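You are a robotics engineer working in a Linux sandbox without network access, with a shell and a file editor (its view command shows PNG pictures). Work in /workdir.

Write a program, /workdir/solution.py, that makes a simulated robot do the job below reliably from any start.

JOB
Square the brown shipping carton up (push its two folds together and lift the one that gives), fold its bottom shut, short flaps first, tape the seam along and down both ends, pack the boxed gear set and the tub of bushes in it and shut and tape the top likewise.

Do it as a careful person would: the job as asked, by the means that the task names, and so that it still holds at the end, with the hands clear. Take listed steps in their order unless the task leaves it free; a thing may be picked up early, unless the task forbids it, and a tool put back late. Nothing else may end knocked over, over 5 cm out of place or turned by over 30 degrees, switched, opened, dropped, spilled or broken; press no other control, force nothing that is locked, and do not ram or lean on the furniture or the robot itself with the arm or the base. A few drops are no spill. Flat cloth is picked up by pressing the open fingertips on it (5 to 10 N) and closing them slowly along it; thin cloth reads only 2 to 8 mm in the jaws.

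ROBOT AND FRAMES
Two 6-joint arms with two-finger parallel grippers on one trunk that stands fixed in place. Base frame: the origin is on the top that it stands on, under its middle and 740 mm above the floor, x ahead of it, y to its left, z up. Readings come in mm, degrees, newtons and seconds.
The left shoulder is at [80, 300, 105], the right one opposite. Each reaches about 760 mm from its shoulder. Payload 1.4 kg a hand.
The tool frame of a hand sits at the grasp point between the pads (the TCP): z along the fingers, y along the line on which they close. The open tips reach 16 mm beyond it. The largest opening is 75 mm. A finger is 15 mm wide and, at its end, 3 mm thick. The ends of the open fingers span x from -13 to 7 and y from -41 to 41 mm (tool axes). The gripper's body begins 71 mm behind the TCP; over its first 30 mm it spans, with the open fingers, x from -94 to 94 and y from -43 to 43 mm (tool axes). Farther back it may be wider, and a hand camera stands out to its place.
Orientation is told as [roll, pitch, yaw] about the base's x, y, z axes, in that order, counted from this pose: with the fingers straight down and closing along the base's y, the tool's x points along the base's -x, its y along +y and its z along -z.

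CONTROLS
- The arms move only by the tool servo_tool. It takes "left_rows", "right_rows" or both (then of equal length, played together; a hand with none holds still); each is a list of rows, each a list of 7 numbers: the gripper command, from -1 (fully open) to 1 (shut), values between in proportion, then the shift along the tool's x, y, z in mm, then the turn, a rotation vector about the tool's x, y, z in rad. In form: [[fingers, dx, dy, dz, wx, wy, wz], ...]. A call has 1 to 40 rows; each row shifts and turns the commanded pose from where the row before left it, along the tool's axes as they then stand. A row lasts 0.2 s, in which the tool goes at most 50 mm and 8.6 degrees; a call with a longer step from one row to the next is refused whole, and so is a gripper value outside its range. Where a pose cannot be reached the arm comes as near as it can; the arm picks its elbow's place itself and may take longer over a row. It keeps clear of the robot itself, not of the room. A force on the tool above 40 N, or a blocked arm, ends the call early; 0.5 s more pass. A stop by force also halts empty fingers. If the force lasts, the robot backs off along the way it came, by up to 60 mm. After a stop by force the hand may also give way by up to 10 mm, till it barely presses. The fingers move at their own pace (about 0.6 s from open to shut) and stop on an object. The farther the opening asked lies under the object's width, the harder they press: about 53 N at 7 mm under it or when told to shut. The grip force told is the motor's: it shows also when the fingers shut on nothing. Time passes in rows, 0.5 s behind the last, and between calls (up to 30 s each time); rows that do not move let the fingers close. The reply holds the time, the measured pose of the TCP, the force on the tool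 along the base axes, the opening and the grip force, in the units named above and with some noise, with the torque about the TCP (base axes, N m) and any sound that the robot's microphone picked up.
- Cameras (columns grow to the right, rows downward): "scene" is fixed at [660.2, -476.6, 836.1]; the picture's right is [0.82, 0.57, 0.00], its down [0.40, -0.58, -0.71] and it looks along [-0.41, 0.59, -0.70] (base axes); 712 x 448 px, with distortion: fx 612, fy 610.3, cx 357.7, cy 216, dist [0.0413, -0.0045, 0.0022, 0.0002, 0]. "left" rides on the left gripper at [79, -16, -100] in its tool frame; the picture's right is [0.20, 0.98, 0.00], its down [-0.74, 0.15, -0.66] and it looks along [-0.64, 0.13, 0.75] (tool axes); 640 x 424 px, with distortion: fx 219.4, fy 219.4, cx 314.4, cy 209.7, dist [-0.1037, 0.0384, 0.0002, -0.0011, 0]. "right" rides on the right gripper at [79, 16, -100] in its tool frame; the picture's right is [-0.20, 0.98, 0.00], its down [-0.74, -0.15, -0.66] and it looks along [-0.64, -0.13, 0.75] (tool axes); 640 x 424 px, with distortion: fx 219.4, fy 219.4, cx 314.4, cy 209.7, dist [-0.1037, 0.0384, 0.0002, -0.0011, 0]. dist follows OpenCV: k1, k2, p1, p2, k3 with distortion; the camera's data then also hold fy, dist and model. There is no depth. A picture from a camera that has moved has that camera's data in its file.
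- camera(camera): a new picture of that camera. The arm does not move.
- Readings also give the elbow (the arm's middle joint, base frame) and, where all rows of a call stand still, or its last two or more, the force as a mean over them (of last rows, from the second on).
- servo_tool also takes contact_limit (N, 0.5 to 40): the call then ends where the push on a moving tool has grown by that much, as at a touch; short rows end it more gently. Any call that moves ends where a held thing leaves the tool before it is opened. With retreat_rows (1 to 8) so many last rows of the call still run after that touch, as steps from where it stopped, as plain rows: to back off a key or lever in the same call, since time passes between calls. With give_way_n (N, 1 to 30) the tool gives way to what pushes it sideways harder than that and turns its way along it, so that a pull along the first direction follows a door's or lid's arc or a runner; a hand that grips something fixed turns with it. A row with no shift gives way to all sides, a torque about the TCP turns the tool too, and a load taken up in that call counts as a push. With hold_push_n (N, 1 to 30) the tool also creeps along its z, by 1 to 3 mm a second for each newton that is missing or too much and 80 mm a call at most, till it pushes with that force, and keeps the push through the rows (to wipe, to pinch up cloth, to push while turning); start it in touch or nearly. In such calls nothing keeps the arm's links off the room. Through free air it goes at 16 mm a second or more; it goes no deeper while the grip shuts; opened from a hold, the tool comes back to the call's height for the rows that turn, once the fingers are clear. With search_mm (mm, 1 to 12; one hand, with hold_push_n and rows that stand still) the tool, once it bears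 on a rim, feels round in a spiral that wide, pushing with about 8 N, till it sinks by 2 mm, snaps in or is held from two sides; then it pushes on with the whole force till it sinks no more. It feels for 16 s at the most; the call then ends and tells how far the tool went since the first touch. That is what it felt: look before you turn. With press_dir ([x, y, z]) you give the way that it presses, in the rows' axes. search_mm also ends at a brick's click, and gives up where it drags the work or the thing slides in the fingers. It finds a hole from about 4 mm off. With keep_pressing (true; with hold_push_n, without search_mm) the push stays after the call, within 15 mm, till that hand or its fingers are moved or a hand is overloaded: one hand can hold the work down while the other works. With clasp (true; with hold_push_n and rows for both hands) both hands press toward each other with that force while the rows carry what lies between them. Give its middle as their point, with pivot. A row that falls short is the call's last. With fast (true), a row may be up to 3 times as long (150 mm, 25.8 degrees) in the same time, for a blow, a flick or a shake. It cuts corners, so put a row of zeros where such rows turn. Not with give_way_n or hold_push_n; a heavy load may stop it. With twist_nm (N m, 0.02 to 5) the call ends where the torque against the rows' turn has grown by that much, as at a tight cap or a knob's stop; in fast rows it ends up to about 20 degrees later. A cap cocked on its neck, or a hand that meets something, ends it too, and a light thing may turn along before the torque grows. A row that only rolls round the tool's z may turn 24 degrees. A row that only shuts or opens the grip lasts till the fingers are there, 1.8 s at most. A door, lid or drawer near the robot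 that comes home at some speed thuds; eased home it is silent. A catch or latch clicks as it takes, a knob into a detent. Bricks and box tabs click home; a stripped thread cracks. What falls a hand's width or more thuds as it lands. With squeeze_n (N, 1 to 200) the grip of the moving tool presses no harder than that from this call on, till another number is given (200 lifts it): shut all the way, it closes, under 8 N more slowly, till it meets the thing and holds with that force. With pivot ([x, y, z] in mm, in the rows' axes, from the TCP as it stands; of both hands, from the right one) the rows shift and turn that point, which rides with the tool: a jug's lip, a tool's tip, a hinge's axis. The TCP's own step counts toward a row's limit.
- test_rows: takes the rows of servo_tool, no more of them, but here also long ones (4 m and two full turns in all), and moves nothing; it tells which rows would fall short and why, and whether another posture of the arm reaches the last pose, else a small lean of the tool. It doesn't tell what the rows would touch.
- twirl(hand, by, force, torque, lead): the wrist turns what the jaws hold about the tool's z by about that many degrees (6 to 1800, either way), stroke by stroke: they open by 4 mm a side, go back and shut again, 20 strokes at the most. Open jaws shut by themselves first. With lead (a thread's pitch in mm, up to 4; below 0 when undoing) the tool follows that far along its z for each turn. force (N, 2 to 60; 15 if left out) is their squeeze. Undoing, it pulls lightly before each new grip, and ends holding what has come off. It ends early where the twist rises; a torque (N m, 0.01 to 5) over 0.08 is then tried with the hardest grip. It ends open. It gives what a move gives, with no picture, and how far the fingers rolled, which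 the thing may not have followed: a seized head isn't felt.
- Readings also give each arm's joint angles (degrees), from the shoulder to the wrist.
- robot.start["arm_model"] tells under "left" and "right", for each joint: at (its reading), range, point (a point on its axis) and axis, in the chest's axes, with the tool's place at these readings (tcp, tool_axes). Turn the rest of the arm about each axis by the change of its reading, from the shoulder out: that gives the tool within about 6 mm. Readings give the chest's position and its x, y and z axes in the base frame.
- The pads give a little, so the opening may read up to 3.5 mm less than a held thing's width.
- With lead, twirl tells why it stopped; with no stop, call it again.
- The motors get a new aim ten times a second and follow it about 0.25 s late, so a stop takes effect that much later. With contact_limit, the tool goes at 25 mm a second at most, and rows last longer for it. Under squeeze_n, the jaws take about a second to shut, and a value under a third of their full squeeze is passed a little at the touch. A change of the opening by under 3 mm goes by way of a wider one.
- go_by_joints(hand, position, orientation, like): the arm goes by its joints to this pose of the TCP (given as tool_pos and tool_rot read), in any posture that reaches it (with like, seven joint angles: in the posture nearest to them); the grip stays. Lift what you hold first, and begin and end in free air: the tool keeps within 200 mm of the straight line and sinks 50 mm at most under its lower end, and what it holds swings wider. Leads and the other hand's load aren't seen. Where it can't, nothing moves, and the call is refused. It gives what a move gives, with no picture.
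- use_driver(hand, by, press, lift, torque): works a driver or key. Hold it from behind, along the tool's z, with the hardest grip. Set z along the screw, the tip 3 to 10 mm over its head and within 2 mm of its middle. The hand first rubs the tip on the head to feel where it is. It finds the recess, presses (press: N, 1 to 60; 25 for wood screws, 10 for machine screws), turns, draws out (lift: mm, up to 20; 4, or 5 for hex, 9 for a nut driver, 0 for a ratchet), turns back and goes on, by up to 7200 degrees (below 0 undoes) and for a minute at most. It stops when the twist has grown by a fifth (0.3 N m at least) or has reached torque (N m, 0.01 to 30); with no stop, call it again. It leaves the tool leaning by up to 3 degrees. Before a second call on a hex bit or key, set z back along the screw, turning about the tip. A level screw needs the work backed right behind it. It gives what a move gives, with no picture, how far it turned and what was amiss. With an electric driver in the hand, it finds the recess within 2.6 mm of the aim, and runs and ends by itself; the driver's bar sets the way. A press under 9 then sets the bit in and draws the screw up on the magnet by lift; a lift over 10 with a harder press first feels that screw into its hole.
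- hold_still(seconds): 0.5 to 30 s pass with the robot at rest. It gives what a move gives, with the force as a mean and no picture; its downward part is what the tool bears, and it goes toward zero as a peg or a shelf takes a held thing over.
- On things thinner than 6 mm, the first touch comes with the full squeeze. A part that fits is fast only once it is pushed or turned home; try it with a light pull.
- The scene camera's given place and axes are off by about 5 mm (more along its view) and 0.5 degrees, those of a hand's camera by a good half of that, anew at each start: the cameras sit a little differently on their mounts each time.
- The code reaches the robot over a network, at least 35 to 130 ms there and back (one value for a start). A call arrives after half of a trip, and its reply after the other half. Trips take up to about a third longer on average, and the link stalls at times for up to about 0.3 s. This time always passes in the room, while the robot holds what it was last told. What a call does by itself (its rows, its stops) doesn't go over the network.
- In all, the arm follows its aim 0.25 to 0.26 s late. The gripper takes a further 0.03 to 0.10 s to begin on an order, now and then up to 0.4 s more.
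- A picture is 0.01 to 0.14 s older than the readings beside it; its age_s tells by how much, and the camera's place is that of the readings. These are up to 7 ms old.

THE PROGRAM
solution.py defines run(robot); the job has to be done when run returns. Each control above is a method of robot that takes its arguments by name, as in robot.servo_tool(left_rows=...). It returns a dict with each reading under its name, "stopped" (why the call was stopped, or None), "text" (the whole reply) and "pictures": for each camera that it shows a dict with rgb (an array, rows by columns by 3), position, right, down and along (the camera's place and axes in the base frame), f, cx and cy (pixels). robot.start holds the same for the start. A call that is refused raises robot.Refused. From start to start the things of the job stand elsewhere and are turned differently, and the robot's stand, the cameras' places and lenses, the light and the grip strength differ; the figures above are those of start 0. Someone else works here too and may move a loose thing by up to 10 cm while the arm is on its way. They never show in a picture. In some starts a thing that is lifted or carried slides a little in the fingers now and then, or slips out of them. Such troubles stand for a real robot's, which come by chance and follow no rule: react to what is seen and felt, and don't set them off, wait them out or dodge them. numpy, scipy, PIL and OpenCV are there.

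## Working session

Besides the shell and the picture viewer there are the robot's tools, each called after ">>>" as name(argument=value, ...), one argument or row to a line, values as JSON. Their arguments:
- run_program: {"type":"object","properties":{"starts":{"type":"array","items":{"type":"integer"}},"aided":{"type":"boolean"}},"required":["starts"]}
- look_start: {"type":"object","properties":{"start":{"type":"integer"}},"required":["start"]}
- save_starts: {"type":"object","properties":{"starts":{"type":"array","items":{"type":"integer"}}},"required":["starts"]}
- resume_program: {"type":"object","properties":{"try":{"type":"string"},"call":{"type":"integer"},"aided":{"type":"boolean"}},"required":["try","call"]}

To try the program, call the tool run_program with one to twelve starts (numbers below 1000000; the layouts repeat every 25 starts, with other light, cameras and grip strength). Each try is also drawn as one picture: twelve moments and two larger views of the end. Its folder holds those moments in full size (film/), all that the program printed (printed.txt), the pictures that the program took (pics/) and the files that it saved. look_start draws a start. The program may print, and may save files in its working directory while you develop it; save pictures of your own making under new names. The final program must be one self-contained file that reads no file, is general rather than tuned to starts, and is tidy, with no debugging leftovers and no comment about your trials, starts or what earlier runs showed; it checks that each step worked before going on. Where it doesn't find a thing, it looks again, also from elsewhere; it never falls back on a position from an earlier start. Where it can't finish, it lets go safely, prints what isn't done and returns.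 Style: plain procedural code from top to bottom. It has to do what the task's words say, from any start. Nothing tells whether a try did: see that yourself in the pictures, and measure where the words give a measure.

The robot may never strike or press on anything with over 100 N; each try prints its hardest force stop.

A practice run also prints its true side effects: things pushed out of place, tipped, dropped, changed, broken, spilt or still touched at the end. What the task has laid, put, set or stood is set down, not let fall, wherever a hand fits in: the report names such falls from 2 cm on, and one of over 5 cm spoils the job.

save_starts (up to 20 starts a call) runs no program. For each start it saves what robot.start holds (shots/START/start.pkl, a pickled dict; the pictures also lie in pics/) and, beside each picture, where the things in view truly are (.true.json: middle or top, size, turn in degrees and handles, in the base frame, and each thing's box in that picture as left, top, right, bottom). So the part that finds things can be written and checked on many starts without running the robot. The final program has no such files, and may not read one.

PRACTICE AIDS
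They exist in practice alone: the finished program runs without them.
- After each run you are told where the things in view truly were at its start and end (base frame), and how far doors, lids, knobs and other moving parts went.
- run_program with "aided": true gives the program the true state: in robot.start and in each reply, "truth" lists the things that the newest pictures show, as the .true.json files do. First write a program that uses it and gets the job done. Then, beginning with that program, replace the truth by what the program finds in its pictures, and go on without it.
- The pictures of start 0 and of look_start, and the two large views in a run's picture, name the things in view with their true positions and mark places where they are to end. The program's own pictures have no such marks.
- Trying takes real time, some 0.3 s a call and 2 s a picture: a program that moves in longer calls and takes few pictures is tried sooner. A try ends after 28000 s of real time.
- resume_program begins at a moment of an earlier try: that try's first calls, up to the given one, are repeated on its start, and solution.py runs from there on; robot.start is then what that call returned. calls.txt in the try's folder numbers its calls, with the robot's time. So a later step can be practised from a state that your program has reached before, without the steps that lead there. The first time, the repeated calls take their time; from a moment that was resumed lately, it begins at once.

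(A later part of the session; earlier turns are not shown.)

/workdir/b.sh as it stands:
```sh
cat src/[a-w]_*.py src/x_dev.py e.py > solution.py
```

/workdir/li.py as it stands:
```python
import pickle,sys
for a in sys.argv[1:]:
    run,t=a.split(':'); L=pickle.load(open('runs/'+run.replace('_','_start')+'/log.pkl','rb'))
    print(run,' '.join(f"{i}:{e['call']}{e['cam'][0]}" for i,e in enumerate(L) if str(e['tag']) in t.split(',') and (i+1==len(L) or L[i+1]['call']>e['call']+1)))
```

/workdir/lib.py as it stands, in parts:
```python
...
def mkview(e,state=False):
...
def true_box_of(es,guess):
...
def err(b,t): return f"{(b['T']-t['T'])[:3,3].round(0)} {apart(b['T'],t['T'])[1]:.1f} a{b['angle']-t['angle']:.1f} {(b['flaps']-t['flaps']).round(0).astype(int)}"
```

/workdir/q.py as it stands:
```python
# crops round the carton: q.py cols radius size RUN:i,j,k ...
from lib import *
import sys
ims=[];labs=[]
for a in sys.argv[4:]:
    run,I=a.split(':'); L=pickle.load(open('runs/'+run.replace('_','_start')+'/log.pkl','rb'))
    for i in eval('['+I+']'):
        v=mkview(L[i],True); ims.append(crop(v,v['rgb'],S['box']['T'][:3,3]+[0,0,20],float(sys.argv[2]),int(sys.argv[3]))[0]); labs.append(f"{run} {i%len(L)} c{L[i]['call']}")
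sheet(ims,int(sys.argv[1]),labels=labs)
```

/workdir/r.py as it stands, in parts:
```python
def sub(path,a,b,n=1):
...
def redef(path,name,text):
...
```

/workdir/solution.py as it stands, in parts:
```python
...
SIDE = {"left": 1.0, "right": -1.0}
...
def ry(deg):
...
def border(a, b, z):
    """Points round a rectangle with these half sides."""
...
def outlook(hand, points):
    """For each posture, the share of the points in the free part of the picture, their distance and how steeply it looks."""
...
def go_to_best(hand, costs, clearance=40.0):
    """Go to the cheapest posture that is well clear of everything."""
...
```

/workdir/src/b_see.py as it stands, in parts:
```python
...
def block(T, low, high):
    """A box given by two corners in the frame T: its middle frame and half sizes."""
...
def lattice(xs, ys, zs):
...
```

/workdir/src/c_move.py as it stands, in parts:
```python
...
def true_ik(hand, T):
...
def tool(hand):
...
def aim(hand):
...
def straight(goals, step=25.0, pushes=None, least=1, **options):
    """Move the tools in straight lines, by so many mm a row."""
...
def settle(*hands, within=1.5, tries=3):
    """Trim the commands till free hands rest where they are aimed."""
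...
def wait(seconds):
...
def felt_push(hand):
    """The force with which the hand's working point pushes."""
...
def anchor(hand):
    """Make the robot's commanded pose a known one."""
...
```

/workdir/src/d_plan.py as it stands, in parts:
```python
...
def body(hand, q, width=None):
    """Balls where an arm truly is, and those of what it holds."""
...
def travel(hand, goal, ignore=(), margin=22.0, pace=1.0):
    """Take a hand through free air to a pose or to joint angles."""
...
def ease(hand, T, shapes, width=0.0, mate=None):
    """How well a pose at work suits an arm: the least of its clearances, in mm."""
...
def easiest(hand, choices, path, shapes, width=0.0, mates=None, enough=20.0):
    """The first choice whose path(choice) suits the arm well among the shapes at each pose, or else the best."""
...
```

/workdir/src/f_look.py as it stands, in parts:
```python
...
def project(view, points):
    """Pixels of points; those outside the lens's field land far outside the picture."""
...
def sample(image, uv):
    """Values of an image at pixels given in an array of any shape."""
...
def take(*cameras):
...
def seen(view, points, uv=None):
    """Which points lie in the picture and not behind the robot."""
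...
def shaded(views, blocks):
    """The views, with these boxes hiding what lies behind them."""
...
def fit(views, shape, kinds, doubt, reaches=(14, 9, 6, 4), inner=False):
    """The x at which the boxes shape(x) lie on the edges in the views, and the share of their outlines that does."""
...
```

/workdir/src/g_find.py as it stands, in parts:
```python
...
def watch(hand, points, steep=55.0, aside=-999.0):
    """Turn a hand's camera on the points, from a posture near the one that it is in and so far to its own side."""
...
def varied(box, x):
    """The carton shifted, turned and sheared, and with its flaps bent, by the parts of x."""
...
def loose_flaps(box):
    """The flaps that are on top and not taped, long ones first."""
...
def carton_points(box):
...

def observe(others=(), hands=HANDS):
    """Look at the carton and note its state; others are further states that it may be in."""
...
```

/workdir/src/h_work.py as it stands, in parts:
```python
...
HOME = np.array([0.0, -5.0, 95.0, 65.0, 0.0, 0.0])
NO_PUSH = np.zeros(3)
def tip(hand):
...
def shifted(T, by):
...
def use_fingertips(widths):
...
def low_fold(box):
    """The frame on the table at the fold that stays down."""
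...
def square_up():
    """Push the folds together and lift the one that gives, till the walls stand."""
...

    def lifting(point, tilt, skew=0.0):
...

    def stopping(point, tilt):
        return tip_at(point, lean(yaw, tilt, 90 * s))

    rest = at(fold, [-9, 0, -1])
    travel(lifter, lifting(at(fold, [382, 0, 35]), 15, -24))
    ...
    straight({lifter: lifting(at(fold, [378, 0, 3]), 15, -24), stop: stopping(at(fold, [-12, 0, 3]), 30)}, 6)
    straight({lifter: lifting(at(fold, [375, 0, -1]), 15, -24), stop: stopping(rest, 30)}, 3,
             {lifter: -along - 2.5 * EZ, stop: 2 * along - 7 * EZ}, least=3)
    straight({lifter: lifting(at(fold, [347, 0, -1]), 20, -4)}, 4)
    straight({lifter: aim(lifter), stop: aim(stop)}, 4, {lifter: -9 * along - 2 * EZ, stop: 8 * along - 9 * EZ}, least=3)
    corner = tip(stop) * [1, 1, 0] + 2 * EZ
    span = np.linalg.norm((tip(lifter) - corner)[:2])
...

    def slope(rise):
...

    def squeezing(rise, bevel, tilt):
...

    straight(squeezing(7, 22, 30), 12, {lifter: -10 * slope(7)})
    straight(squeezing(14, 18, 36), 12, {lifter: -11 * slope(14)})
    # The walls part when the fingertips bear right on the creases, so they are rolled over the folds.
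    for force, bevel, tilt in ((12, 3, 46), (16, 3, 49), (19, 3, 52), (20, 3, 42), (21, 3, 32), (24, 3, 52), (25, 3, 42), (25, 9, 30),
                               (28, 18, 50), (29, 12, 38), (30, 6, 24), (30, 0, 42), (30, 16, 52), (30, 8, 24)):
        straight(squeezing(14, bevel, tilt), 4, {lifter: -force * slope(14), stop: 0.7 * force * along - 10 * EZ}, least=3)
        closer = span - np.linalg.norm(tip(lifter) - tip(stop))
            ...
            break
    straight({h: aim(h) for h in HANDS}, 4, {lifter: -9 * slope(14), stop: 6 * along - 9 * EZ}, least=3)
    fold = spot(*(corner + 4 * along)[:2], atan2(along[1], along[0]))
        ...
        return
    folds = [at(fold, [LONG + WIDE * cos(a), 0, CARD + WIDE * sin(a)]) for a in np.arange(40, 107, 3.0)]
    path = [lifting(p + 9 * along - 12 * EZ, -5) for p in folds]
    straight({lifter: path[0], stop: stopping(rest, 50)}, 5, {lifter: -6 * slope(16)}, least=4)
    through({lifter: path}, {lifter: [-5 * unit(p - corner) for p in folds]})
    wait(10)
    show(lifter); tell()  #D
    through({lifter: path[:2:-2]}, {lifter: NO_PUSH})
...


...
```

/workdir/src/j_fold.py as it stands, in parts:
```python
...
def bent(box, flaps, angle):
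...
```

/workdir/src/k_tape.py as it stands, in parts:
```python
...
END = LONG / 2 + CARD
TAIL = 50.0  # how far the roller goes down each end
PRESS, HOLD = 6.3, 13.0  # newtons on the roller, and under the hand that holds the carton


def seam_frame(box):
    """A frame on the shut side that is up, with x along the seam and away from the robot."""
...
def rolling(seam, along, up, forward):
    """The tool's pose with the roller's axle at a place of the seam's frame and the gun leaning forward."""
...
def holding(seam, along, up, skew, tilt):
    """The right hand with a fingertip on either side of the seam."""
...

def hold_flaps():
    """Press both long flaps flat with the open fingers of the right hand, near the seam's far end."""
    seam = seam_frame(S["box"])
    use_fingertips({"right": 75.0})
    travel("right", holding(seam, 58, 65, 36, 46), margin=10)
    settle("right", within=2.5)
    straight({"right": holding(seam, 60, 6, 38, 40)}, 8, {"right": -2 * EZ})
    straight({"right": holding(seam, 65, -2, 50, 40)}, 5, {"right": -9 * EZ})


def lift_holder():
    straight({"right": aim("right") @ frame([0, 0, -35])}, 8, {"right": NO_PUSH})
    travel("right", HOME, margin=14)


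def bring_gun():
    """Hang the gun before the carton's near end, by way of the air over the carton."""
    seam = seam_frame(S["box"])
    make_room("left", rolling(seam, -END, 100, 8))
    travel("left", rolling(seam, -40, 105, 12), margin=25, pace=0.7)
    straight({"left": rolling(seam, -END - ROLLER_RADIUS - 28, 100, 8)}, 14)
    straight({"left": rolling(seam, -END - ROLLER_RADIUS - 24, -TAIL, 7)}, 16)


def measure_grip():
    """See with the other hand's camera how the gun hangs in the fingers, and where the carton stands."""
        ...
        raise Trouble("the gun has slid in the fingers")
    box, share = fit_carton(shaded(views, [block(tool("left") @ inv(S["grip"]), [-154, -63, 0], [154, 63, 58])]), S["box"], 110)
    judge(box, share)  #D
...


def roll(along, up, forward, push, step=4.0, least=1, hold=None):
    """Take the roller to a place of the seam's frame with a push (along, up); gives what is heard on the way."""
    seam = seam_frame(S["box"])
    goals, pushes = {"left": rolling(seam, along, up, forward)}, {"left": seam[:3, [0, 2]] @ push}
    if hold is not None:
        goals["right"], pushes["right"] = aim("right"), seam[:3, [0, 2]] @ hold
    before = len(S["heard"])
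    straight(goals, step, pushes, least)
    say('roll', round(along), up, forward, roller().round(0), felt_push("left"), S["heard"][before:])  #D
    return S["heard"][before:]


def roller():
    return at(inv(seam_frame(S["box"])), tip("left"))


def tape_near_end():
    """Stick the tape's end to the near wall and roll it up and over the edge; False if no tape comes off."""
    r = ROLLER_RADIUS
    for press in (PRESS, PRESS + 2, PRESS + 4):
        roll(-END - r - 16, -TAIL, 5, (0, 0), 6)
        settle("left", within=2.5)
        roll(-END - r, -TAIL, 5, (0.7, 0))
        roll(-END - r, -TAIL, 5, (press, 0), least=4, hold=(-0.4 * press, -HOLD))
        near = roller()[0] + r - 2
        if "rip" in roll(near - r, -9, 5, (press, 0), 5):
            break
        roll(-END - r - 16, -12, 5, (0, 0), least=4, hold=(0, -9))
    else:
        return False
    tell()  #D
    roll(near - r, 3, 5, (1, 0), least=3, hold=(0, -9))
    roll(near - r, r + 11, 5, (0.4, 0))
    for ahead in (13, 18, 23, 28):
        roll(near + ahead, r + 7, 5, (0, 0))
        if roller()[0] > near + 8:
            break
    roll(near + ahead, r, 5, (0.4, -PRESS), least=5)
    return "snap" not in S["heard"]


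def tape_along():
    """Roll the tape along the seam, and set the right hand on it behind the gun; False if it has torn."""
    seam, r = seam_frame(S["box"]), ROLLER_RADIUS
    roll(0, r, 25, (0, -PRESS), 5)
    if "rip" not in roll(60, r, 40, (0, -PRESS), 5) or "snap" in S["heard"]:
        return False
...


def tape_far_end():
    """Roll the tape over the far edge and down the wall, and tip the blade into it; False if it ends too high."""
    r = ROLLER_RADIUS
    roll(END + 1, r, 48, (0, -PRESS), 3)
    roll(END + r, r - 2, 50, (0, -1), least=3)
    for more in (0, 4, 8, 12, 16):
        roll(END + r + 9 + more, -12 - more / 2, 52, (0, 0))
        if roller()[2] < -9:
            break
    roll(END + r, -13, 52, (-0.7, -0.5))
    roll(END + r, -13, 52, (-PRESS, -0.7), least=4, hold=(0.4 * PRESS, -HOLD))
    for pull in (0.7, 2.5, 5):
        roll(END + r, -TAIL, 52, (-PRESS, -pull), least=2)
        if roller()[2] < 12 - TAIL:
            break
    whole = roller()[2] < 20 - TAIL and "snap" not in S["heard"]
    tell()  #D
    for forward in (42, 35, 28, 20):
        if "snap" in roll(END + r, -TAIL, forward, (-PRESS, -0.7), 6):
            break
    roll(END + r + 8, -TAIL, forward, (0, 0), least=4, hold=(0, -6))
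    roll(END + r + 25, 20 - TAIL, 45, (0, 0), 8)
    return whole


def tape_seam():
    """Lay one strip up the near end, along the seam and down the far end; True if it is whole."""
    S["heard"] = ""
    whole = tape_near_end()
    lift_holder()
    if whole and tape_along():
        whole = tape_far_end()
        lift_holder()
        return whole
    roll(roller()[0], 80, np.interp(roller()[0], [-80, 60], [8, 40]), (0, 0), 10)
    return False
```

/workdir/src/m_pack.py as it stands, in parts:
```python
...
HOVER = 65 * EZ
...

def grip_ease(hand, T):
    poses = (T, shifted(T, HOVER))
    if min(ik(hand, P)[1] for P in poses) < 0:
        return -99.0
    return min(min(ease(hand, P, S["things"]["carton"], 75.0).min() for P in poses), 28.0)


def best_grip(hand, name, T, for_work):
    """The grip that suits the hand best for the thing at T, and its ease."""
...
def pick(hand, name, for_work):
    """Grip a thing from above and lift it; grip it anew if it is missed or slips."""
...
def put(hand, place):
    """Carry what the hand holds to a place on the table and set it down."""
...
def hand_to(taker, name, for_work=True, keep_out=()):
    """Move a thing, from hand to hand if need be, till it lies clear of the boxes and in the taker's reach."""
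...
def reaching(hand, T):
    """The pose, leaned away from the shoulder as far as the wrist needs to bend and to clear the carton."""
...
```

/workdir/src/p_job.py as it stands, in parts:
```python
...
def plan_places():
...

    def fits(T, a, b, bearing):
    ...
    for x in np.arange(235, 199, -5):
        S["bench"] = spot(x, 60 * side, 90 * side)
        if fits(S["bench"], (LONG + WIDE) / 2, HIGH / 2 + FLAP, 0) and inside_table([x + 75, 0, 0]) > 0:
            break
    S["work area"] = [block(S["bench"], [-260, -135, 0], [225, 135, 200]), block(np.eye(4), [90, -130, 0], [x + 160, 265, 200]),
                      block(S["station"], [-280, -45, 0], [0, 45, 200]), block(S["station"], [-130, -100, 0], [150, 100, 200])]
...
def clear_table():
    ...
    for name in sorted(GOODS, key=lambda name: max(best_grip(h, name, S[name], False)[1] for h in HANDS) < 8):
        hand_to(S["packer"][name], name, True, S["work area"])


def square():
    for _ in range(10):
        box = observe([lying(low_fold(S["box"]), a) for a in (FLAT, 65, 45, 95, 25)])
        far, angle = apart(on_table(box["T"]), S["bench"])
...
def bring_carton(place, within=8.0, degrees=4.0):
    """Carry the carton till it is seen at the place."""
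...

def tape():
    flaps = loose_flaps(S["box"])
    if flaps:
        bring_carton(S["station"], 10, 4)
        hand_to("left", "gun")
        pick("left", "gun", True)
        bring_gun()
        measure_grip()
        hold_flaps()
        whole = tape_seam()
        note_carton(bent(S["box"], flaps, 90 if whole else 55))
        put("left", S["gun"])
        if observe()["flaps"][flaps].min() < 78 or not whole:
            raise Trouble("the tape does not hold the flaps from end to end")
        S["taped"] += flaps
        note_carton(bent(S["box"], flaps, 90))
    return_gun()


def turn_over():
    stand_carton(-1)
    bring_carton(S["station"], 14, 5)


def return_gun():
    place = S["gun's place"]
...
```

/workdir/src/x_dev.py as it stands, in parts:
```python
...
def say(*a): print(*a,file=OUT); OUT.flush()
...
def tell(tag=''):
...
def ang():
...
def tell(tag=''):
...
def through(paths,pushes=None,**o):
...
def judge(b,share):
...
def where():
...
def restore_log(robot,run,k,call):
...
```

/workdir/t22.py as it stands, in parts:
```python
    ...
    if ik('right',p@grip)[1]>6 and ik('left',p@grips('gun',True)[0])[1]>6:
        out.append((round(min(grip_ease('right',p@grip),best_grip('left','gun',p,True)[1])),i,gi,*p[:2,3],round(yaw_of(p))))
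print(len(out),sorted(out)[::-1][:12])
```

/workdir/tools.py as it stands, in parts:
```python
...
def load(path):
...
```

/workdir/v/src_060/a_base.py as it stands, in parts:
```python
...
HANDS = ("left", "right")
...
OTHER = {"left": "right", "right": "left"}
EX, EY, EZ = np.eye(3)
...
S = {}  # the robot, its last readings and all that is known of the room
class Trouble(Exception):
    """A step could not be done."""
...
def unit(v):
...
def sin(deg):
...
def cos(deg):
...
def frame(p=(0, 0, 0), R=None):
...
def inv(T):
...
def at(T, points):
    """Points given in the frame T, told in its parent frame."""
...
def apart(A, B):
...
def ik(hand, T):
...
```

```bash
cd /workdir; cat > ed.py <<'EOF'
from r import *
sub('h_','''    straight({lifter: lifting(at(fold, [375, 0, -1]), 15, -24), stop: stopping(rest, 30)}, 3,
             {lifter: -along - 2.5 * EZ, stop: 2 * along - 7 * EZ}, least=3)
    straight({lifter: lifting(at(fold, [347, 0, -1]), 20, -4)}, 4)
    straight({lifter: aim(lifter), stop: aim(stop)}, 4, {lifter: -9 * along - 2 * EZ, stop: 8 * along - 9 * EZ}, least=3)
''','''    straight({lifter: lifting(at(fold, [375, 0, 1]), 15, -24), stop: stopping(rest, 30)}, 3,
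             {lifter: -along - 2 * EZ, stop: 2 * along - 6 * EZ}, least=3)
    rest[2] = tip(stop)[2] + 1
    straight({lifter: lifting(at(fold, [347, 0, 1]), 15, -4)}, 4)
    straight({lifter: aim(lifter), stop: stopping(rest, 30)}, 4, {lifter: -6 * along, stop: 6 * along - 7 * EZ}, least=3)
''')
sub('h_','rest = at(fold, [-9, 0, -1])','rest = at(fold, [-9, 0, 0])')
sub('h_','''    straight(squeezing(7, 22, 30), 12, {lifter: -10 * slope(7)})
    straight(squeezing(14, 18, 36), 12, {lifter: -11 * slope(14)})
''','''    straight(squeezing(8, 15, 30), 10, {lifter: -6 * slope(8)})
    straight(squeezing(14, 8, 36), 10, {lifter: -7 * slope(14)})
    if 'exp' in S: S['exp'](**locals())  #D
''')
sub('h_','0.7 * force * along - 10 * EZ','0.7 * force * along - 7 * EZ')
EOF
python3 ed.py
cat > e.py <<'EOF'
class Done(Exception): pass
RUN,CALL='074_start21',103
def exp(squeezing,lifter,stop,slope,along,span,**k):
    def go(force,bevel,tilt,rise=14):
        straight(squeezing(rise, bevel, tilt), 4, {lifter: -force * slope(rise), stop: 0.7 * force * along - 7 * EZ}, least=3)
        F=[round(np.linalg.norm(S['now'][h+'_ft_force'])) for h in (lifter,stop)]
        take('scene'); say(force,bevel,tilt,rise,'a',ang(),'closer',round(span - np.linalg.norm(tip(lifter) - tip(stop)),1),F)
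        if ang()>25: raise Done
    go(7,8,36); take('left','right')
    for b,t in ((8,36),(3,36),(-3,36),(8,36),(14,36),(20,36),(28,36),(14,30),(14,22),(14,14),(14,6),(14,36),(14,44),(14,52)): go(13,b,t)
    take('left','right')
    raise Done
def trial(robot):
    restore_log(robot,RUN,2,CALL)
    for h in HANDS: anchor(h)
    observe([lying(low_fold(S["box"]), FLAT)])
    global log
    L0=log
    def log(c): e=S.pop('exp'); L0(c); S['exp']=e
    S['exp']=exp; square_up()
EOF
sh b.sh
```

```text
(no output)
```

>>> resume_program(
  try="074_start21",
  call=103,
  aided=true,
)

```text
start 21: the program ran to its end; ended at 239 s after 49 calls; force stops 0; side effects: order box is still touched; order box back is still touched; order bushes is still touched; picture: runs/076_start21/film.png
truly, at the start (base frame, mm): boxed gear set middle [170.0, -103.0, 18.0], turned -115.0 degrees; brown shipping carton inside top [224.0, 119.0, 79.0], turned 67.0 degrees; tub of bushes middle [239.0, -238.0, 19.0], turned 83.0 degrees; brown shipping carton right bottom flap middle [331.0, 269.0, 4.0], turned to -0.0 degrees (shut 90.0, open 0.0); brown shipping carton back bottom flap middle [323.0, 240.0, 11.0], turned to 0.0 degrees (shut 90.0, open 0.0); brown shipping carton back wall middle [243.0, 273.0, 11.0], turned to 178.0 degrees (shut 90.0, open 0.0); brown shipping carton back top flap middle [163.0, 307.0, 11.0], turned to 0.0 degrees (shut 90.0, open 0.0); blue plug middle [275.0, -494.0, 7.0], turned -90.0 degrees; brown shipping carton front bottom flap middle [265.0, 102.0, 2.0], turned to 0.0 degrees (shut 90.0, open 0.0); brown shipping carton left bottom flap middle [250.0, 75.0, 8.0], turned to 0.0 degrees (shut 90.0, open 0.0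); blue plug middle [275.0, -546.0, 7.0], turned -90.0 degrees; brown shipping carton left wall middle [174.0, 107.0, 8.0], turned to 2.0 degrees (shut 90.0, open 0.0); brown shipping carton front top flap middle [106.0, 168.0, 2.0], turned to 0.0 degrees (shut 90.0, open 0.0); red tape gun middle [159.0, 515.0, 29.0], turned -179.0 degrees; blue motor lead middle [151.0, -520.0, 3.0]; brown shipping carton left top flap middle [98.0, 139.0, 8.0], turned to 0.0 degrees (shut 90.0, open 0.0)
truly, at the end (base frame, mm): brown shipping carton middle [228.0, -32.0, 38.0], turned 90.0 degrees; boxed gear set middle [301.0, -368.0, 18.0], turned -91.0 degrees; brown shipping carton inside top [270.0, -47.0, 113.0], turned 90.0 degrees; tub of bushes middle [239.0, -241.0, 19.0], turned 80.0 degrees; brown shipping carton left wall middle [228.0, -63.0, 38.0], turned to 2.0 degrees (shut 90.0, open 0.0); brown shipping carton back wall middle [229.0, 113.0, 76.0], turned to 178.0 degrees (shut 90.0, open 0.0); brown shipping carton right top flap middle [146.0, 144.0, 76.0], turned to -0.0 degrees (shut 90.0, open 0.0); brown shipping carton left top flap middle [146.0, -63.0, 39.0], turned to 0.0 degrees (shut 90.0, open 0.0); brown shipping carton left bottom flap middle [310.0, -63.0, 38.0], turned to 0.0 degrees (shut 90.0, open 0.0); brown shipping carton back bottom flap middle [315.0, 113.0, 76.0], turned to 0.0 degrees (shut 90.0, open 0.0); brown shipping carton back top flap middle [142.0, 113.0, 76.0], turned to 0.0 degrees (shut 90.0, open 0.0); brown shipping carton front top flap middle [142.0, -32.0, 38.0], turned to 0.1 degrees (shut 90.0, open 0.0); brown shipping carton front bottom flap middle [314.0, -32.0, 38.0], turned to 0.1 degrees (shut 90.0, open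 0.0); red tape gun middle [159.0, 515.0, 29.0], turned -179.0 degrees; blue motor lead middle [151.0, -520.0, 3.0]; carton leaflet middle [-164.0, 279.0, 133.0], turned 102.0 degrees
truly, parts that move: brown shipping carton right bottom flap turns from 90 (shut) to 0 (open) degrees: -0 at the start, -0 to -0 on the way, -0 at the end; brown shipping carton back bottom flap turns from 90 (shut) to 0 (open) degrees: 0 at the start, 0 to 0 on the way, 0 at the end; brown shipping carton back wall turns from 90 (shut) to 0 (open) degrees: 178 at the start, 178 to 178 on the way, 178 at the end; brown shipping carton back top flap turns from 90 (shut) to 0 (open) degrees: 0 at the start, 0 to 0 on the way, 0 at the end; brown shipping carton front bottom flap turns from 90 (shut) to 0 (open) degrees: 0 at the start, 0 to 0.1 on the way, 0.1 at the end; brown shipping carton left bottom flap turns from 90 (shut) to 0 (open) degrees: 0 at the start, 0 to 0 on the way, 0 at the end; brown shipping carton left wall turns from 90 (shut) to 0 (open) degrees: 2 at the start, 2 to 2 on the way, 2 at the end; brown shipping carton front top flap turns from 90 (shut) to 0 (open) degrees: 0 at the start, 0 to 0.1 on the way, 0.1 at the end
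```

```bash
cd /workdir; cut -c1-100 runs/076_start21/out.txt
```

```text
   V 0.98 [231.  60.   7.] yaw 91 a 2 [0. 0. 0. 0. 0. 0. 0. 0.] | err [5. 4. 0.] 1.6 -0.0 [0 0 0 0 0
7 8 36 14 a 2.0 closer 0.3 [11, 12]
13 8 36 14 a 2.0 closer 2.3 [17, 13]
13 3 36 14 a 2.0 closer 1.0 [17, 14]
13 -3 36 14 a 2.0 closer 0.9 [17, 13]
13 8 36 14 a 2.0 closer 1.8 [10, 14]
13 14 36 14 a 2.0 closer 2.3 [11, 13]
13 20 36 14 a 2.0 closer 2.3 [10, 11]
13 28 36 14 a 2.0 closer 2.7 [10, 17]
13 14 30 14 a 2.0 closer 2.9 [16, 12]
13 14 22 14 a 2.0 closer 2.8 [16, 14]
13 14 14 14 a 2.0 closer 2.5 [14, 15]
13 14 6 14 a 2.0 closer 2.9 [15, 16]
13 14 36 14 a 2.0 closer 1.7 [12, 13]
13 14 44 14 a 2.0 closer 1.7 [14, 19]
  F 149 [15, 31] go
13 14 52 14 a 2.0 closer 0.6 [15, 31]
EXC Done() run:2359 > trial:2467 > square_up:1383 > exp:2459
real 75
```

```bash
cd /workdir; cat > ed.py <<'EOF'
from r import *
sub('h_',"""    if 'exp' in S: S['exp'](**locals())  #D
""","")
sub('h_','''    folds = [at(fold, [LONG + WIDE * cos(a), 0, CARD + WIDE * sin(a)]) for a in np.arange(40, 107, 3.0)]
    path = [lifting(p + 9 * along - 12 * EZ, -5) for p in folds]
    straight({lifter: path[0], stop: stopping(rest, 50)}, 5, {lifter: -6 * slope(16)}, least=4)
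    through({lifter: path}, {lifter: [-5 * unit(p - corner) for p in folds]})
    wait(10)
''','''    # While the walls rise, the carton is slid away from the shoulder that they will lean toward.
    folds = [at(fold, [LONG + WIDE * cos(a), 0, CARD + WIDE * sin(a)]) for a in np.arange(40, 107, 3.0)]
    slides = np.linspace(0, 65 * along, len(folds))
    path = [upright(p + slide + 9 * along - 12 * EZ) for p, slide in zip(folds, slides)]
    straight({lifter: path[0], stop: stopping(rest, 45)}, 5, {lifter: -6 * slope(16), stop: 7 * along - 3 * EZ}, least=4)
    through({lifter: path, stop: [stopping(rest + slide, 45) for slide in slides]}, {lifter: [-5 * unit(p - corner) for p in folds]})
    straight({stop: stopping(rest + slides[-1], 50)}, 5, {stop: 6 * along - 8 * EZ}, least=3)
    wait(10)
    fold = shifted(fold, (tip(stop) - corner) @ along * along)
''')
sub('h_','''    def stopping(point, tilt):''','''    def upright(point):
        return max((lifting(point, tilt) for tilt in range(-5, 10)), key=lambda T: min(true_ik(lifter, T)[1], 0))

    def stopping(point, tilt):''')
sub('h_','''(28, 18, 50), (29, 12, 38), (30, 6, 24), (30, 0, 42), (30, 16, 52), (30, 8, 24)):''','''(28, 18, 50), (28, 12, 38), (28, 6, 24), (28, 0, 42), (29, 3, 52), (29, 3, 30)):''')
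sub('h_','{lifter: -9 * slope(14), stop: 6 * along - 9 * EZ}','{lifter: -9 * slope(14), stop: 6 * along - 7 * EZ}')
sub('p_','spot(x, 60 * side, 90 * side)','spot(x, 30 * side, 90 * side)')
sub('p_','[-260, -135, 0], [225, 135, 200]','[-335, -135, 0], [235, 135, 200]')
EOF
python3 ed.py; python3 t14.py "range(25)" 2>&1 | sed 's/ *ease/ e/g; s/\. / /g; s/\.\]/]/g; s/  */ /g' | cut -c1-200
```

```text
0 | [250 90] 235 | gear set right [ 320 -340] 0 e 27 | tub left [ 20 620] 135 e 27 L 27 t 1
1 | [250 90] 235 | gear set right [ 320 -340] 180 e 26 | tub left [340 460] 90 e 27 L 27 t 1
2 | [250 90] 235 | gear set right [ 320 -340] 180 e 28 | tub left [340 460] 45 e 27 L 27 t 1
3 | [250 90] 235 | tub left [320 480] 0 e 26 | gear set right [ 320 -340] 180 e 27 L 20 t 1
4 | [250 90] 235 | gear set left [380 340] 150 e 17 | tub left [480 240] 90 e 27 | gun right [ 180 -120] -15 e 27 L 8 t 3
5 | [250 90] 215 | gear set right [240 40] 150 e 19 | gear set left [380 320] 120 e 27 | tub left [420 180] 0 e 27 | gun right [ 180 -120] -15 e 27 L 8 t 4
6 | [250 90] 210 | gear set left [380 320] 120 e 19 | tub left [440 200] 45 e 27 | gun right [ 180 -120] -15 e 27 L 8 t 3
7 | [250 90] 235 | gear set right [ 320 -340] 180 e 26 | tub left [320 480] 0 e 27 L 20 t 1
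8 | [250 90] 235 | gear set right [ 320 -340] 180 e 28 | tub left [ 40 620] 135 e 27 L 27 t 1
9 | [250 90] 235 | gear set right [ 320 -340] 0 e 27 | tub left [320 480] 180 e 27 L 20 t 1
10 | [250 90] 235 | gear set right [ 320 -340] 180 e 27 | tub left [340 460] 90 e 27 L 27 t 1
11 | [250 90] 235 | tub left [320 480] 180 e 25 | gear set right [ 320 -340] 0 e 27 L 20 t 1
12 | [250 90] 235 | gear set left [380 340] 150 e 19 | tub left [440 220] 0 e 27 | gun right [ 180 -120] -15 e 6 L 8 t 3
13 | [250 90] 235 | gear set right [ 320 -340] 0 e 27 | tub left [320 480] 0 e 27 L 20 t 1
14 | [250 90] 235 | gear set right [ 280 -340] 180 e 27 | tub left [ 60 640] 180 e 17 L 27 t 1
15 | [250 90] 235 | gear set right [460 60] 0 e 17 | tub left [380 340] 0 e 27 | gun right [ 180 -120] -15 e 27 L 8 t 3
16 | [250 90] 235 | gear set right [ 320 -340] 180 e 27 | tub left [340 460] 45 e 27 L 27 t 1
17 | [220.6 117 ] 220 FAIL there is no free place for the gear set t 1
18 | [250 90] 235 | gear set right [ 320 -340] 0 e 28 | tub left [320 480] 180 e 27 L 20 t 1
19 | [250 90] 235 | gear set right [ 320 -340] 0 e 26 | tub left [320 480] 0 e 27 L 20 t 1
20 | [250 90] 235 | gear set right [ 320 -340] 0 e 28 | tub left [320 480] 0 e 27 L 20 t 1
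21 | [250 90] 235 | gear set right [ 280 -340] 180 e 28 | tub left [ 60 680] 90 e 25 L 27 t 1
22 | [201 135] 205 | gear set left [340 460] 120 e 5 | gun right [ 180 -120] -15 e 28 L 8 t 2
23 | [250 90] 215 | gear set left [380 320] 120 e 27 | tub right [460 80] -135 e 25 | gun right [ 180 -120] -15 e 27 L 8 t 3
24 | [250 90] 220 | gear set left [380 340] 0 e 27 | tub left [420 240] 0 e 27 | gun right [ 180 -120] -15 e 27 L 8 t 3
```

```bash
cd /workdir; cat > ed.py <<'EOF'
from r import *
redef('m_','grip_ease','''
def grip_ease(hand, T):
    poses = (T, shifted(T, HOVER))
    if min(ik(hand, P)[1] for P in poses) < -2:
        return -99.0
    low, high = (ease(hand, P, S["things"]["carton"], 75.0) for P in poses)
    return min(low.min(), high[0] + 10, high[1:].min(), 28.0)
''')
sub('p_','block(S["bench"], [-335, -135, 0], [235, 135, 200]), block(np.eye(4), [90, -130, 0], [x + 160, 265, 200]),','''block(S["bench"], [-315, -125, 0], [235, 125, 200]), block(np.eye(4), [90, -130, 0], [x + 160, 265, 200]),''')
sub('p_','''        hand_to(S["packer"][name], name, True, S["work area"])
''','''        try:
            hand_to(S["packer"][name], name, True, S["work area"])
        except NoWay:
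            S["packer"][name] = OTHER[S["packer"][name]] if name == "gear set" else "left"
            hand_to(S["packer"][name], name, name == "gear set", S["work area"])
''')
EOF
python3 ed.py; python3 t14.py "[4,5,14,15,17,21,22,23]" 2>&1 | sed 's/ *ease/ e/g; s/\. / /g; s/\.\]/]/g; s/  */ /g' | cut -c1-200; python3 t22.py | sed 's/np.float64//g' | tail -1 | cut -c1-200; python3 li.py 069_0:4 069_9:4 069_2:4 069_17:4 069_0:9 069_9:9 | cut -c1-300
```

```text
4 | [250 90] 235 | gear set left [380 320] 120 e 17 | tub left [480 360] 135 e 27 | gun right [ 220 -120] 0 e 27 L 12 t 4
5 | [250 90] 215 | gear set right [260 40] 150 e 19 | gear set left [380 300] 150 e 28 | tub left [440 160] 0 e 27 | gun right [ 180 -120] -15 e 27 L 8 t 5
14 | [250 90] 235 | gear set right [ 280 -320] 180 e 27 | tub left [ 0 620] 0 e 26 L 27 t 1
15 | [250 90] 235 | gear set right [460 60] 0 e 17 | tub left [380 320] 0 e 27 | gun right [ 280 -120] -135 e 27 L 14 t 3
17 | [220.6 117 ] 220 | gear set left [140 660] 0 e 28 L 27 t 1
21 | [250 90] 235 | gear set right [ 280 -340] 180 e 28 | tub left [ 60 680] 90 e 25 L 27 t 1
22 | [201 135] 205 | gear set left [340 460] 120 e 5 | gun right [ 180 -120] 0 e 28 L 15 t 3
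23 | [250 90] 215 | gear set left [380 300] 150 e 27 | tub right [460 80] -135 e 25 | gun right [ 180 -120] -15 e 27 L 8 t 2
61 [(12, 69, 0, (240.0), (-120.0), -150), (11, 56, 0, (220.0), (-120.0), -165), (9, 113, 1, (220.0), (-120.0), 0), (6, 74, 0, (200.0), (-120.0), 180), (5, 67, 0, (200.0), (-120.0), -165), (4, 114, 1, 
069_0 56:217r 58:221s 60:230s 63:239l 65:261s 68:271r 71:282r 73:286s 75:295s 78:304l 80:339s 83:349r
069_9 56:212r 58:218s 60:224s 63:232l 65:270s 68:280r
069_2 67:275s 69:283s 72:292l 74:342s 77:352r 80:363r 82:370s 84:379s 87:387l 89:422s 92:432r 95:443r 98:456r 100:463s 102:471s 105:479l 107:510s 110:520r 113:531r
069_17 62:238r 64:242s 66:251s 69:260l 71:293s 74:303r 77:308r 80:319r 83:331r 85:335s 87:341s 90:349l 92:377s 95:387r 98:398r 101:410r 103:417s 105:425s 108:433l 110:465s 113:475r 116:486r
069_0 123:533r 125:538s 127:545s 130:553l 132:590s 135:600r 138:611r 140:615s 142:623s 145:632l 147:666s 150:676r 153:687r 155:692s 157:700s 160:708l 162:743s 165:753r 168:764r
069_9 111:473s 113:479s 116:486l 118:525s 121:535r 122:538s
```

```bash
cd /workdir; python3 q.py 6 170 220 069_0:66,67,68,81,82,83,133,134,135 069_9:119,120,121 069_2:75,76,77 069_0:163,164,165
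```

```text
(no output)
```

View /workdir/v/a.png

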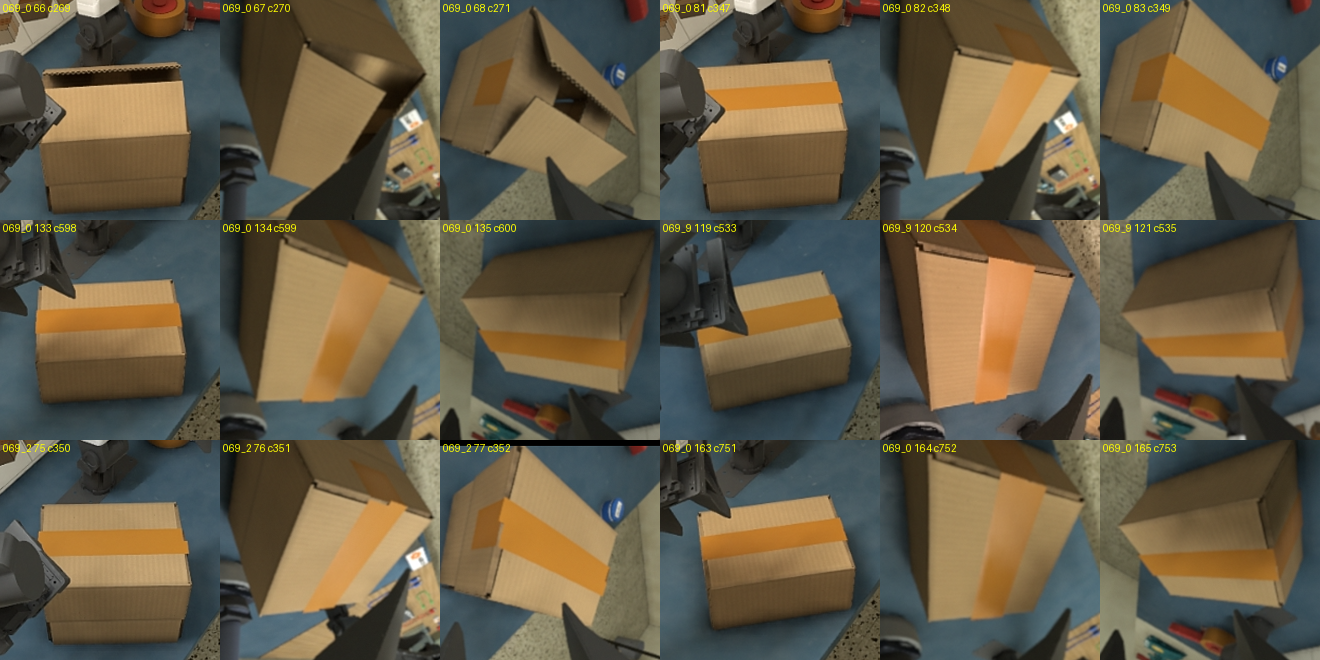

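```bash
cd /workdir; cat > ed.py <<'EOF'
from r import *
sub('k_','TAIL = 50.0','TAIL = 55.0')
sub('k_','''PRESS, HOLD = 6.3, 13.0  # newtons on the roller, and under the hand that holds the carton
''','''PRESS, PULL, HOLD = 6.3, 1.8, 13.0  # newtons on the roller, to unwind the tape, and under the hand that holds the carton
''')
redef('k_','hold_flaps','''
def hold_flaps():
    """Press both long flaps flat with the open fingers of the right hand near the seam's far end, and see where that leaves the carton."""
    seam, flaps = seam_frame(S["box"]), loose_flaps(S["box"])
    use_fingertips({"right": 75.0})
    travel("right", holding(seam, 62, 65, 42, 44), margin=10)
    settle("right", within=2.5)
    straight({"right": holding(seam, 64, 6, 42, 40)}, 8, {"right": -2 * EZ})
    straight({"right": holding(seam, 65, -2, 43, 40)}, 5, {"right": -9 * EZ})
    box, share = fit_shut(shaded(take("scene", "right"), gun_blocks()), bent(S["box"], flaps, 90))
    judge(box, share)  #D
    far, angle = apart(box["T"], S["box"]["T"])
    if share > 0.45 and (far > 22 or angle > 9):
        raise Trouble("the carton has slid away under the hand")
    note_carton(bent(box if share > 0.45 else S["box"], flaps, 90))
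''')
redef('k_','lift_holder','''
def lift_holder():
    """Lift the right hand straight up, since flaps that no tape holds spring after it."""
    straight({"right": aim("right")}, pushes={"right": NO_PUSH}, least=2)
    straight({"right": reaching("right", shifted(aim("right"), 65 * EZ))}, 9)
    travel("right", HOME, margin=14)


def gun_blocks():
    return [block(tool("left") @ inv(S["grip"]), [-154, -63, 0], [154, 63, 58])]
''')
sub('k_','''shaded(views, [block(tool("left") @ inv(S["grip"]), [-154, -63, 0], [154, 63, 58])])''','shaded(views, gun_blocks())')
sub('k_','-TAIL, 7)}, 16)','-TAIL, 4)}, 16)')
redef('k_','roll','''
def roll(along, up, forward, push, step=4.0, least=1, hold=None):
    """Take the roller to a place of the seam's frame with a push (along, up); gives what is heard on the way."""
    seam = S["seam"]
    goals, pushes = {"left": rolling(seam @ frame(-S["drift"] * EY), along, up, forward)}, {"left": seam[:3, [0, 2]] @ push}
    if hold is not None:
        goals["right"], pushes["right"] = aim("right"), seam[:3, [0, 2]] @ hold
    before, way = len(S["heard"]), np.linalg.norm(roller()[[0, 2]] - [along, up])
    straight(goals, step, pushes, least)
    S["drift"] = np.clip(S["drift"] + np.interp(way, [6, 30], [0.15, 0.7]) * roller()[1], -10, 10)
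    say('roll', round(along), up, forward, roller().round(0), felt_push("left"), S["heard"][before:])  #D
    return S["heard"][before:]
''')
sub('k_','at(inv(seam_frame(S["box"])), tip("left"))','at(inv(S["seam"]), tip("left"))')
redef('k_','tape_near_end','''
def tape_near_end():
    """Stick the tape's end to the near wall and roll it up and over the edge; False if no tape comes off."""
    r, wall = ROLLER_RADIUS, -END - ROLLER_RADIUS
    for aside in (0, 9, -18, 27, -36):
        S["seam"] = S["seam"] @ frame(aside * EY)
        roll(wall - 16, -TAIL, 3, (0, 0), 6)
        settle("left", within=2.5)
        S["drift"] = 0.0
        roll(wall, -TAIL, 3, (0.7, 0))
        heard = roll(wall, -TAIL, 3, (PRESS, 0), least=4, hold=(-0.4 * PRESS, -HOLD))
        S["seam"] = S["seam"] @ frame((roller()[0] - wall - 4) * EX)
        if "rip" in heard + roll(wall + 2, -9, 3, (PRESS, PULL / 2), 5):
            break
        roll(wall - 16, -12, 3, (0, 0), least=4, hold=(0, -9))
    else:
        return False
    tell()  #D
    roll(wall + 2, 3, 3, (1, 0.5), least=3, hold=(0, -9))
    for up in (11, 16, 21):
        roll(wall + 2, r + up, 3, (0.4, 0))
        if roller()[2] > r + 2:
            break
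    for ahead in (15, 20, 25, 30):
        roll(ahead - END, r + up - 4, 3, (0.4, 0))
        if roller()[0] > 10 - END:
            break
    roll(ahead - END, r, 3, (0.4, -PRESS), least=5)
    return "snap" not in S["heard"]
''')
redef('k_','tape_along','''
def roll_top(stops):
    """Roll along the top to these places in turn; False if the tape tears or does not come off."""
    for along in stops:
        forward, was = np.interp(along, [-90, 0, 60, 94], [3, 25, 40, 48]), roller()[0]
        for aside in (0, 9, -18, 27):
            if aside:
                S["seam"] = S["seam"] @ frame(aside * EY)
                roll(along, ROLLER_RADIUS + 8, forward, (0, 0), least=3)
                roll(was, ROLLER_RADIUS + 8, forward, (0, 0), 6)
                roll(was, ROLLER_RADIUS, forward, (0, -PRESS - 1), least=4)
            if "rip" in roll(along, ROLLER_RADIUS, forward, (PULL, -PRESS - 1), 5):
                break
        else:
            return False
        if "snap" in S["heard"]:
            return False
    return True


def tape_along():
    """Roll the tape along the seam, and set the right hand on it behind the gun; False if that fails."""
    seam = seam_frame(S["box"])
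    if not roll_top((-55, -17, 22, 60)):
        return False
    mates = [np.vstack(body("left", S["aim"]["left"]))] * 2
    choice = easiest("right", [(s, t) for s in (45, 30, 60) for t in (35, 45, 25)],
                     lambda c: [holding(seam, -55, up, *c) for up in (25, 0)], [None] * 2, 75.0, mates)
    travel("right", holding(seam, -55, 25, *choice), margin=14)
    straight({"right": holding(seam, -55, -2, *choice)}, 6)
    straight({"right": aim("right")}, pushes={"right": -HOLD * EZ}, least=3)
    roll(END - 15, ROLLER_RADIUS, 48, (PULL, -PRESS), 5)
    return True
''')
redef('k_','tape_far_end','''
def tape_far_end():
    """Roll the tape over the far edge and down the wall, and tip the blade into it; False if it ends too high."""
    r, wall = ROLLER_RADIUS, END + ROLLER_RADIUS
    roll(END - 1, r, 48, (PULL, -PRESS), 3)
    for more in (0, 5, 10, 15):
        roll(wall + more, r - 1, 50, (PULL, -0.7), least=3)
        if roller()[0] > wall - 4:
            break
    for down in (12, 15, 18, 21):
        roll(wall + more + down - 3, -down, 52, (0, 0))
        if roller()[2] < -9:
            break
    roll(wall, -13, 52, (-0.7, -0.5))
    roll(wall, -13, 52, (-PRESS, -0.7), least=4, hold=(0.4 * PRESS, -HOLD))
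    heard = ""
    for pull in (PULL, 2 * PULL, 3 * PULL):
        heard += roll(wall, -TAIL, 52, (-PRESS, -pull), least=2)
        if roller()[2] < 12 - TAIL:
            break
    whole = roller()[2] < 20 - TAIL and "rip" in heard and "snap" not in S["heard"]
    tell()  #D
    for forward in (42, 35, 28, 20):
        if "snap" in roll(wall, -TAIL, forward, (-PRESS, -0.7), 6):
            break
    roll(wall + 8, -TAIL, forward, (0, 0), least=4, hold=(0, -6))
    roll(wall + 25, 20 - TAIL, 45, (0, 0), 8)
    return whole
''')
redef('k_','tape_seam','''
def tape_seam():
    """Lay one strip up the near end, along the seam and down the far end; True if it is whole."""
    S.update(heard="", seam=seam_frame(S["box"]), drift=0.0)
    whole = tape_near_end()
    lift_holder()
    if whole and tape_along():
        whole = tape_far_end()
        lift_holder()
        return whole
    roll(roller()[0], 80, np.interp(roller()[0], [-80, 60], [8, 40]), (0, 0), 10)
    return False


def tape_seen(views, box):
    """The share of the seam that looks more orange than the flaps on both its sides."""
    points = at(seam_frame(box), lattice(np.arange(-96, 97, 12), [-52, -5, 5, 52], 0)).reshape(-1, 4, 3)
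    lead = np.full(len(points), np.nan)
    for view in views:
        orange = sample(view["colour"], project(view, points))[..., 0]
        steps = orange[:, 1:3].min(1) - np.maximum(orange[:, [0, 3]].max(1), S["tint"][view["camera"]][0] + 0.8)
        lead = np.fmax(lead, np.where(seen(view, points).all(1), steps, np.nan))
    say('tape', (lead * 100).round())  #D
    return (lead > 0.15).sum() / max(np.isfinite(lead).sum(), 10)
''')
sub('k_','lead = np.full','most = np.full'); sub('k_','lead = np.fmax(lead,','most = np.fmax(most,'); sub('k_','(lead * 100)','(most * 100)'); sub('k_','(lead > 0.15).sum() / max(np.isfinite(lead)','(most > 0.15).sum() / max(np.isfinite(most)')
sub('g_','''def observe(''','''def fit_shut(views, box):
    """The carton as the views show it, if it is near its place and its flaps are as known; and how well that fits."""
    def near(x):
        return varied(box, np.r_[x, np.zeros(8)])

    x, share = fit(views, lambda x: carton_blocks(near(x)), "card orange", [8, 8, 4, 3], (18, 13, 9, 6, 4))
    return near(x), share


def observe(''')
redef('p_','tape','''
def tape():
    flaps = loose_flaps(S["box"])
    if flaps:
        bring_carton(S["station"], 10, 4)
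        hand_to("left", "gun")
        pick("left", "gun", True)
        bring_gun()
        measure_grip()
        hold_flaps()
        whole = tape_seam()
        shut = S["box"]
        note_carton(bent(shut, flaps[:2], 90 if whole else 55))
        put("left", S["gun"])
        for hand in HANDS:
            watch(hand, carton_points(shut)[::3], 45, 130)
        views = take("scene", *HANDS)
        shut = fit_shut(views, shut)[0]
        judge(shut, 0)  #D
        if tape_seen(views, shut) < 0.85 or not whole:
            raise Trouble("the tape does not lie along the seam and down both ends")
        S["taped"] += flaps
        note_carton(shut)
    return_gun()
''')
EOF
python3 ed.py; cat > t24.py <<'EOF'
from lib import *
for run,I in (('069_start0',(68,83,135)),('069_start9',(68,121)),('069_start2',(77,)),('069_start17',(74,))):
    L=pickle.load(open(f'runs/{run}/log.pkl','rb'))
    for i in I:
        V=[mkview(e,True) for e in L[i-2:i+1]]; b=bent(S['box'],loose_flaps(S['box']),90)
        b,sh=fit_shut(V,b); print(run,i,round(sh,2),err(b,true_box_of(L[i-2:i+1],b))[:30],round(tape_seen(V,b),2))
EOF
python3 t24.py | sed 's/\. / /g; s/  */ /g'
```

```text
tape [ -3 -21 -1 -1 -2 -10 -4 -47 -47 -46 -47 -53 -51 -3 -4 -3 -6.]
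069_start0 68 0.84 [-2 4 -2.] 1.6 a-2.0 [-2 -1 0.0
tape [83 82 81 81 82 82 81 78 79 79 78 77 81 82 82 83 86.]
069_start0 83 0.89 [-1 2 -2.] 0.5 a-1.3 [-2 -1 1.0
tape [69 67 72 75 77 78 78 79 78 77 77 76 77 78 81 79 84.]
069_start0 135 0.82 [-2 3 -1.] 1.2 a1.3 [0 0 0 1.0
tape [81 82 81 80 82 81 81 80 80 79 79 80 81 83 83 83 85.]
069_start9 68 0.93 [ 3 5 -2.] 0.3 a-0.9 [-3 -1 1.0
tape [70 71 74 77 79 77 79 77 78 78 76 77 78 79 79 80 83.]
069_start9 121 0.92 [4 4 1.] 0.4 a1.3 [0 0 0 0 0 1.0
tape [80 79 80 81 80 78 79 77 78 78 78 79 79 80 81 83 84.]
069_start2 77 0.88 [ 8 2 -2.] 1.8 a-1.1 [-2 0 1.0
tape [-98 -96 -92 -93 -44 -8 -5 -6 -23 13 4 -1 -2 -1 -5 -5 1.]
069_start17 74 0.01 [ -5 136 -7.] 15.7 a-0.5 [ 0.0
```

```bash
cd /workdir; cat > ed.py <<'EOF'
from r import *
sub('k_','''        heard = roll(wall, -TAIL, 3, (PRESS, 0), least=4''','''        roll(wall, -TAIL, 3, (PRESS, 0), least=4''')
sub('k_','"rip" in heard + roll(','"rip" in roll(')
redef('k_','tape_seen','''
def tape_seen(views, face, places):
    """Whether a face looks more orange at these places of its x axis than on both sides of them."""
    points = at(face, lattice(places, [-54, -5, 5, 54], 0)).reshape(-1, 4, 3)
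    most = np.full(len(points), np.nan)
    for view in views:
        orange = sample(view["colour"], project(view, points))[..., 0]
        steps = orange[:, 1:3].min(1) - np.maximum(orange[:, [0, 3]].max(1), S["tint"][view["camera"]][0] + 0.8)
        most = np.fmax(most, np.where(seen(view, points).all(1), steps, np.nan))
    say('tape', (most * 100).round())  #D
    return (most > 0.22).sum() > 0.85 * max(np.isfinite(most).sum(), 0.6 * len(most))


def is_taped(shut, whole):
    """Look at the tape along the seam, and at its far end unless that was heard and felt to be whole."""
    for hand in HANDS:
        watch(hand, carton_points(shut)[::3], 45, 130)
    views = take("scene", *HANDS)
    shut = fit_shut(views, shut)[0]
    judge(shut, 0)  #D
    if not tape_seen(views, seam_frame(shut), np.arange(-96, 97, 12)):
        return False
    end = seam_frame(note_carton(shut)) @ frame(END * EX, ry(90))
    if whole and not S.get('far'):
        return True
    watch("left", at(end, border(25, 54, 0) + 25 * EX), 20, front=end[:3, 2])
    return tape_seen(take("left"), end, np.arange(18, 39, 4))
''')
redef('p_','tape','''
def tape():
    flaps = loose_flaps(S["box"])
    if flaps:
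        bring_carton(S["station"], 10, 4)
        hand_to("left", "gun")
        pick("left", "gun", True)
        bring_gun()
        measure_grip()
        hold_flaps()
        shut, whole = S["box"], tape_seam()
        note_carton(bent(shut, flaps[:2], 90 if whole else 55))
        put("left", S["gun"])
        if not is_taped(shut, whole):
            raise Trouble("the tape does not lie along the seam and down both ends")
        S["taped"] += flaps
    return_gun()
''')
redef('g_','watch','''
def watch(hand, points, steep=55.0, aside=-999.0, front=EZ):
    """Turn a hand's camera on the points: from their front, so far to the hand's own side, and near the present posture."""
    share, distance, slope = outlook(hand, points)
    way = np.abs(S["postures"] - S["aim"][hand]).max(1)
    side = SIDE[hand] * (S["eyes"][hand][:, 1] @ [0, 30, 100, 1] - points[:, 1].mean())
    before = (S["eyes"][hand][:, :3, 3] - points.mean(0)) @ front
    go_to_best(hand, 6 * (1 - share) + np.abs(distance - 340) / 120 + np.maximum(steep - slope, 0) / 15 + way / 90
               + np.maximum(aside - side, 0) / 30 + np.maximum(100 - before, 0) / 15)
''')
EOF
python3 ed.py; cat > e.py <<'EOF'
def trial(robot):
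    S['far']=True
    steps(robot)
EOF
sh b.sh; python3 -m pyflakes solution.py 2>&1 | head
```

```text
python3.13: No module named pyflakes
```

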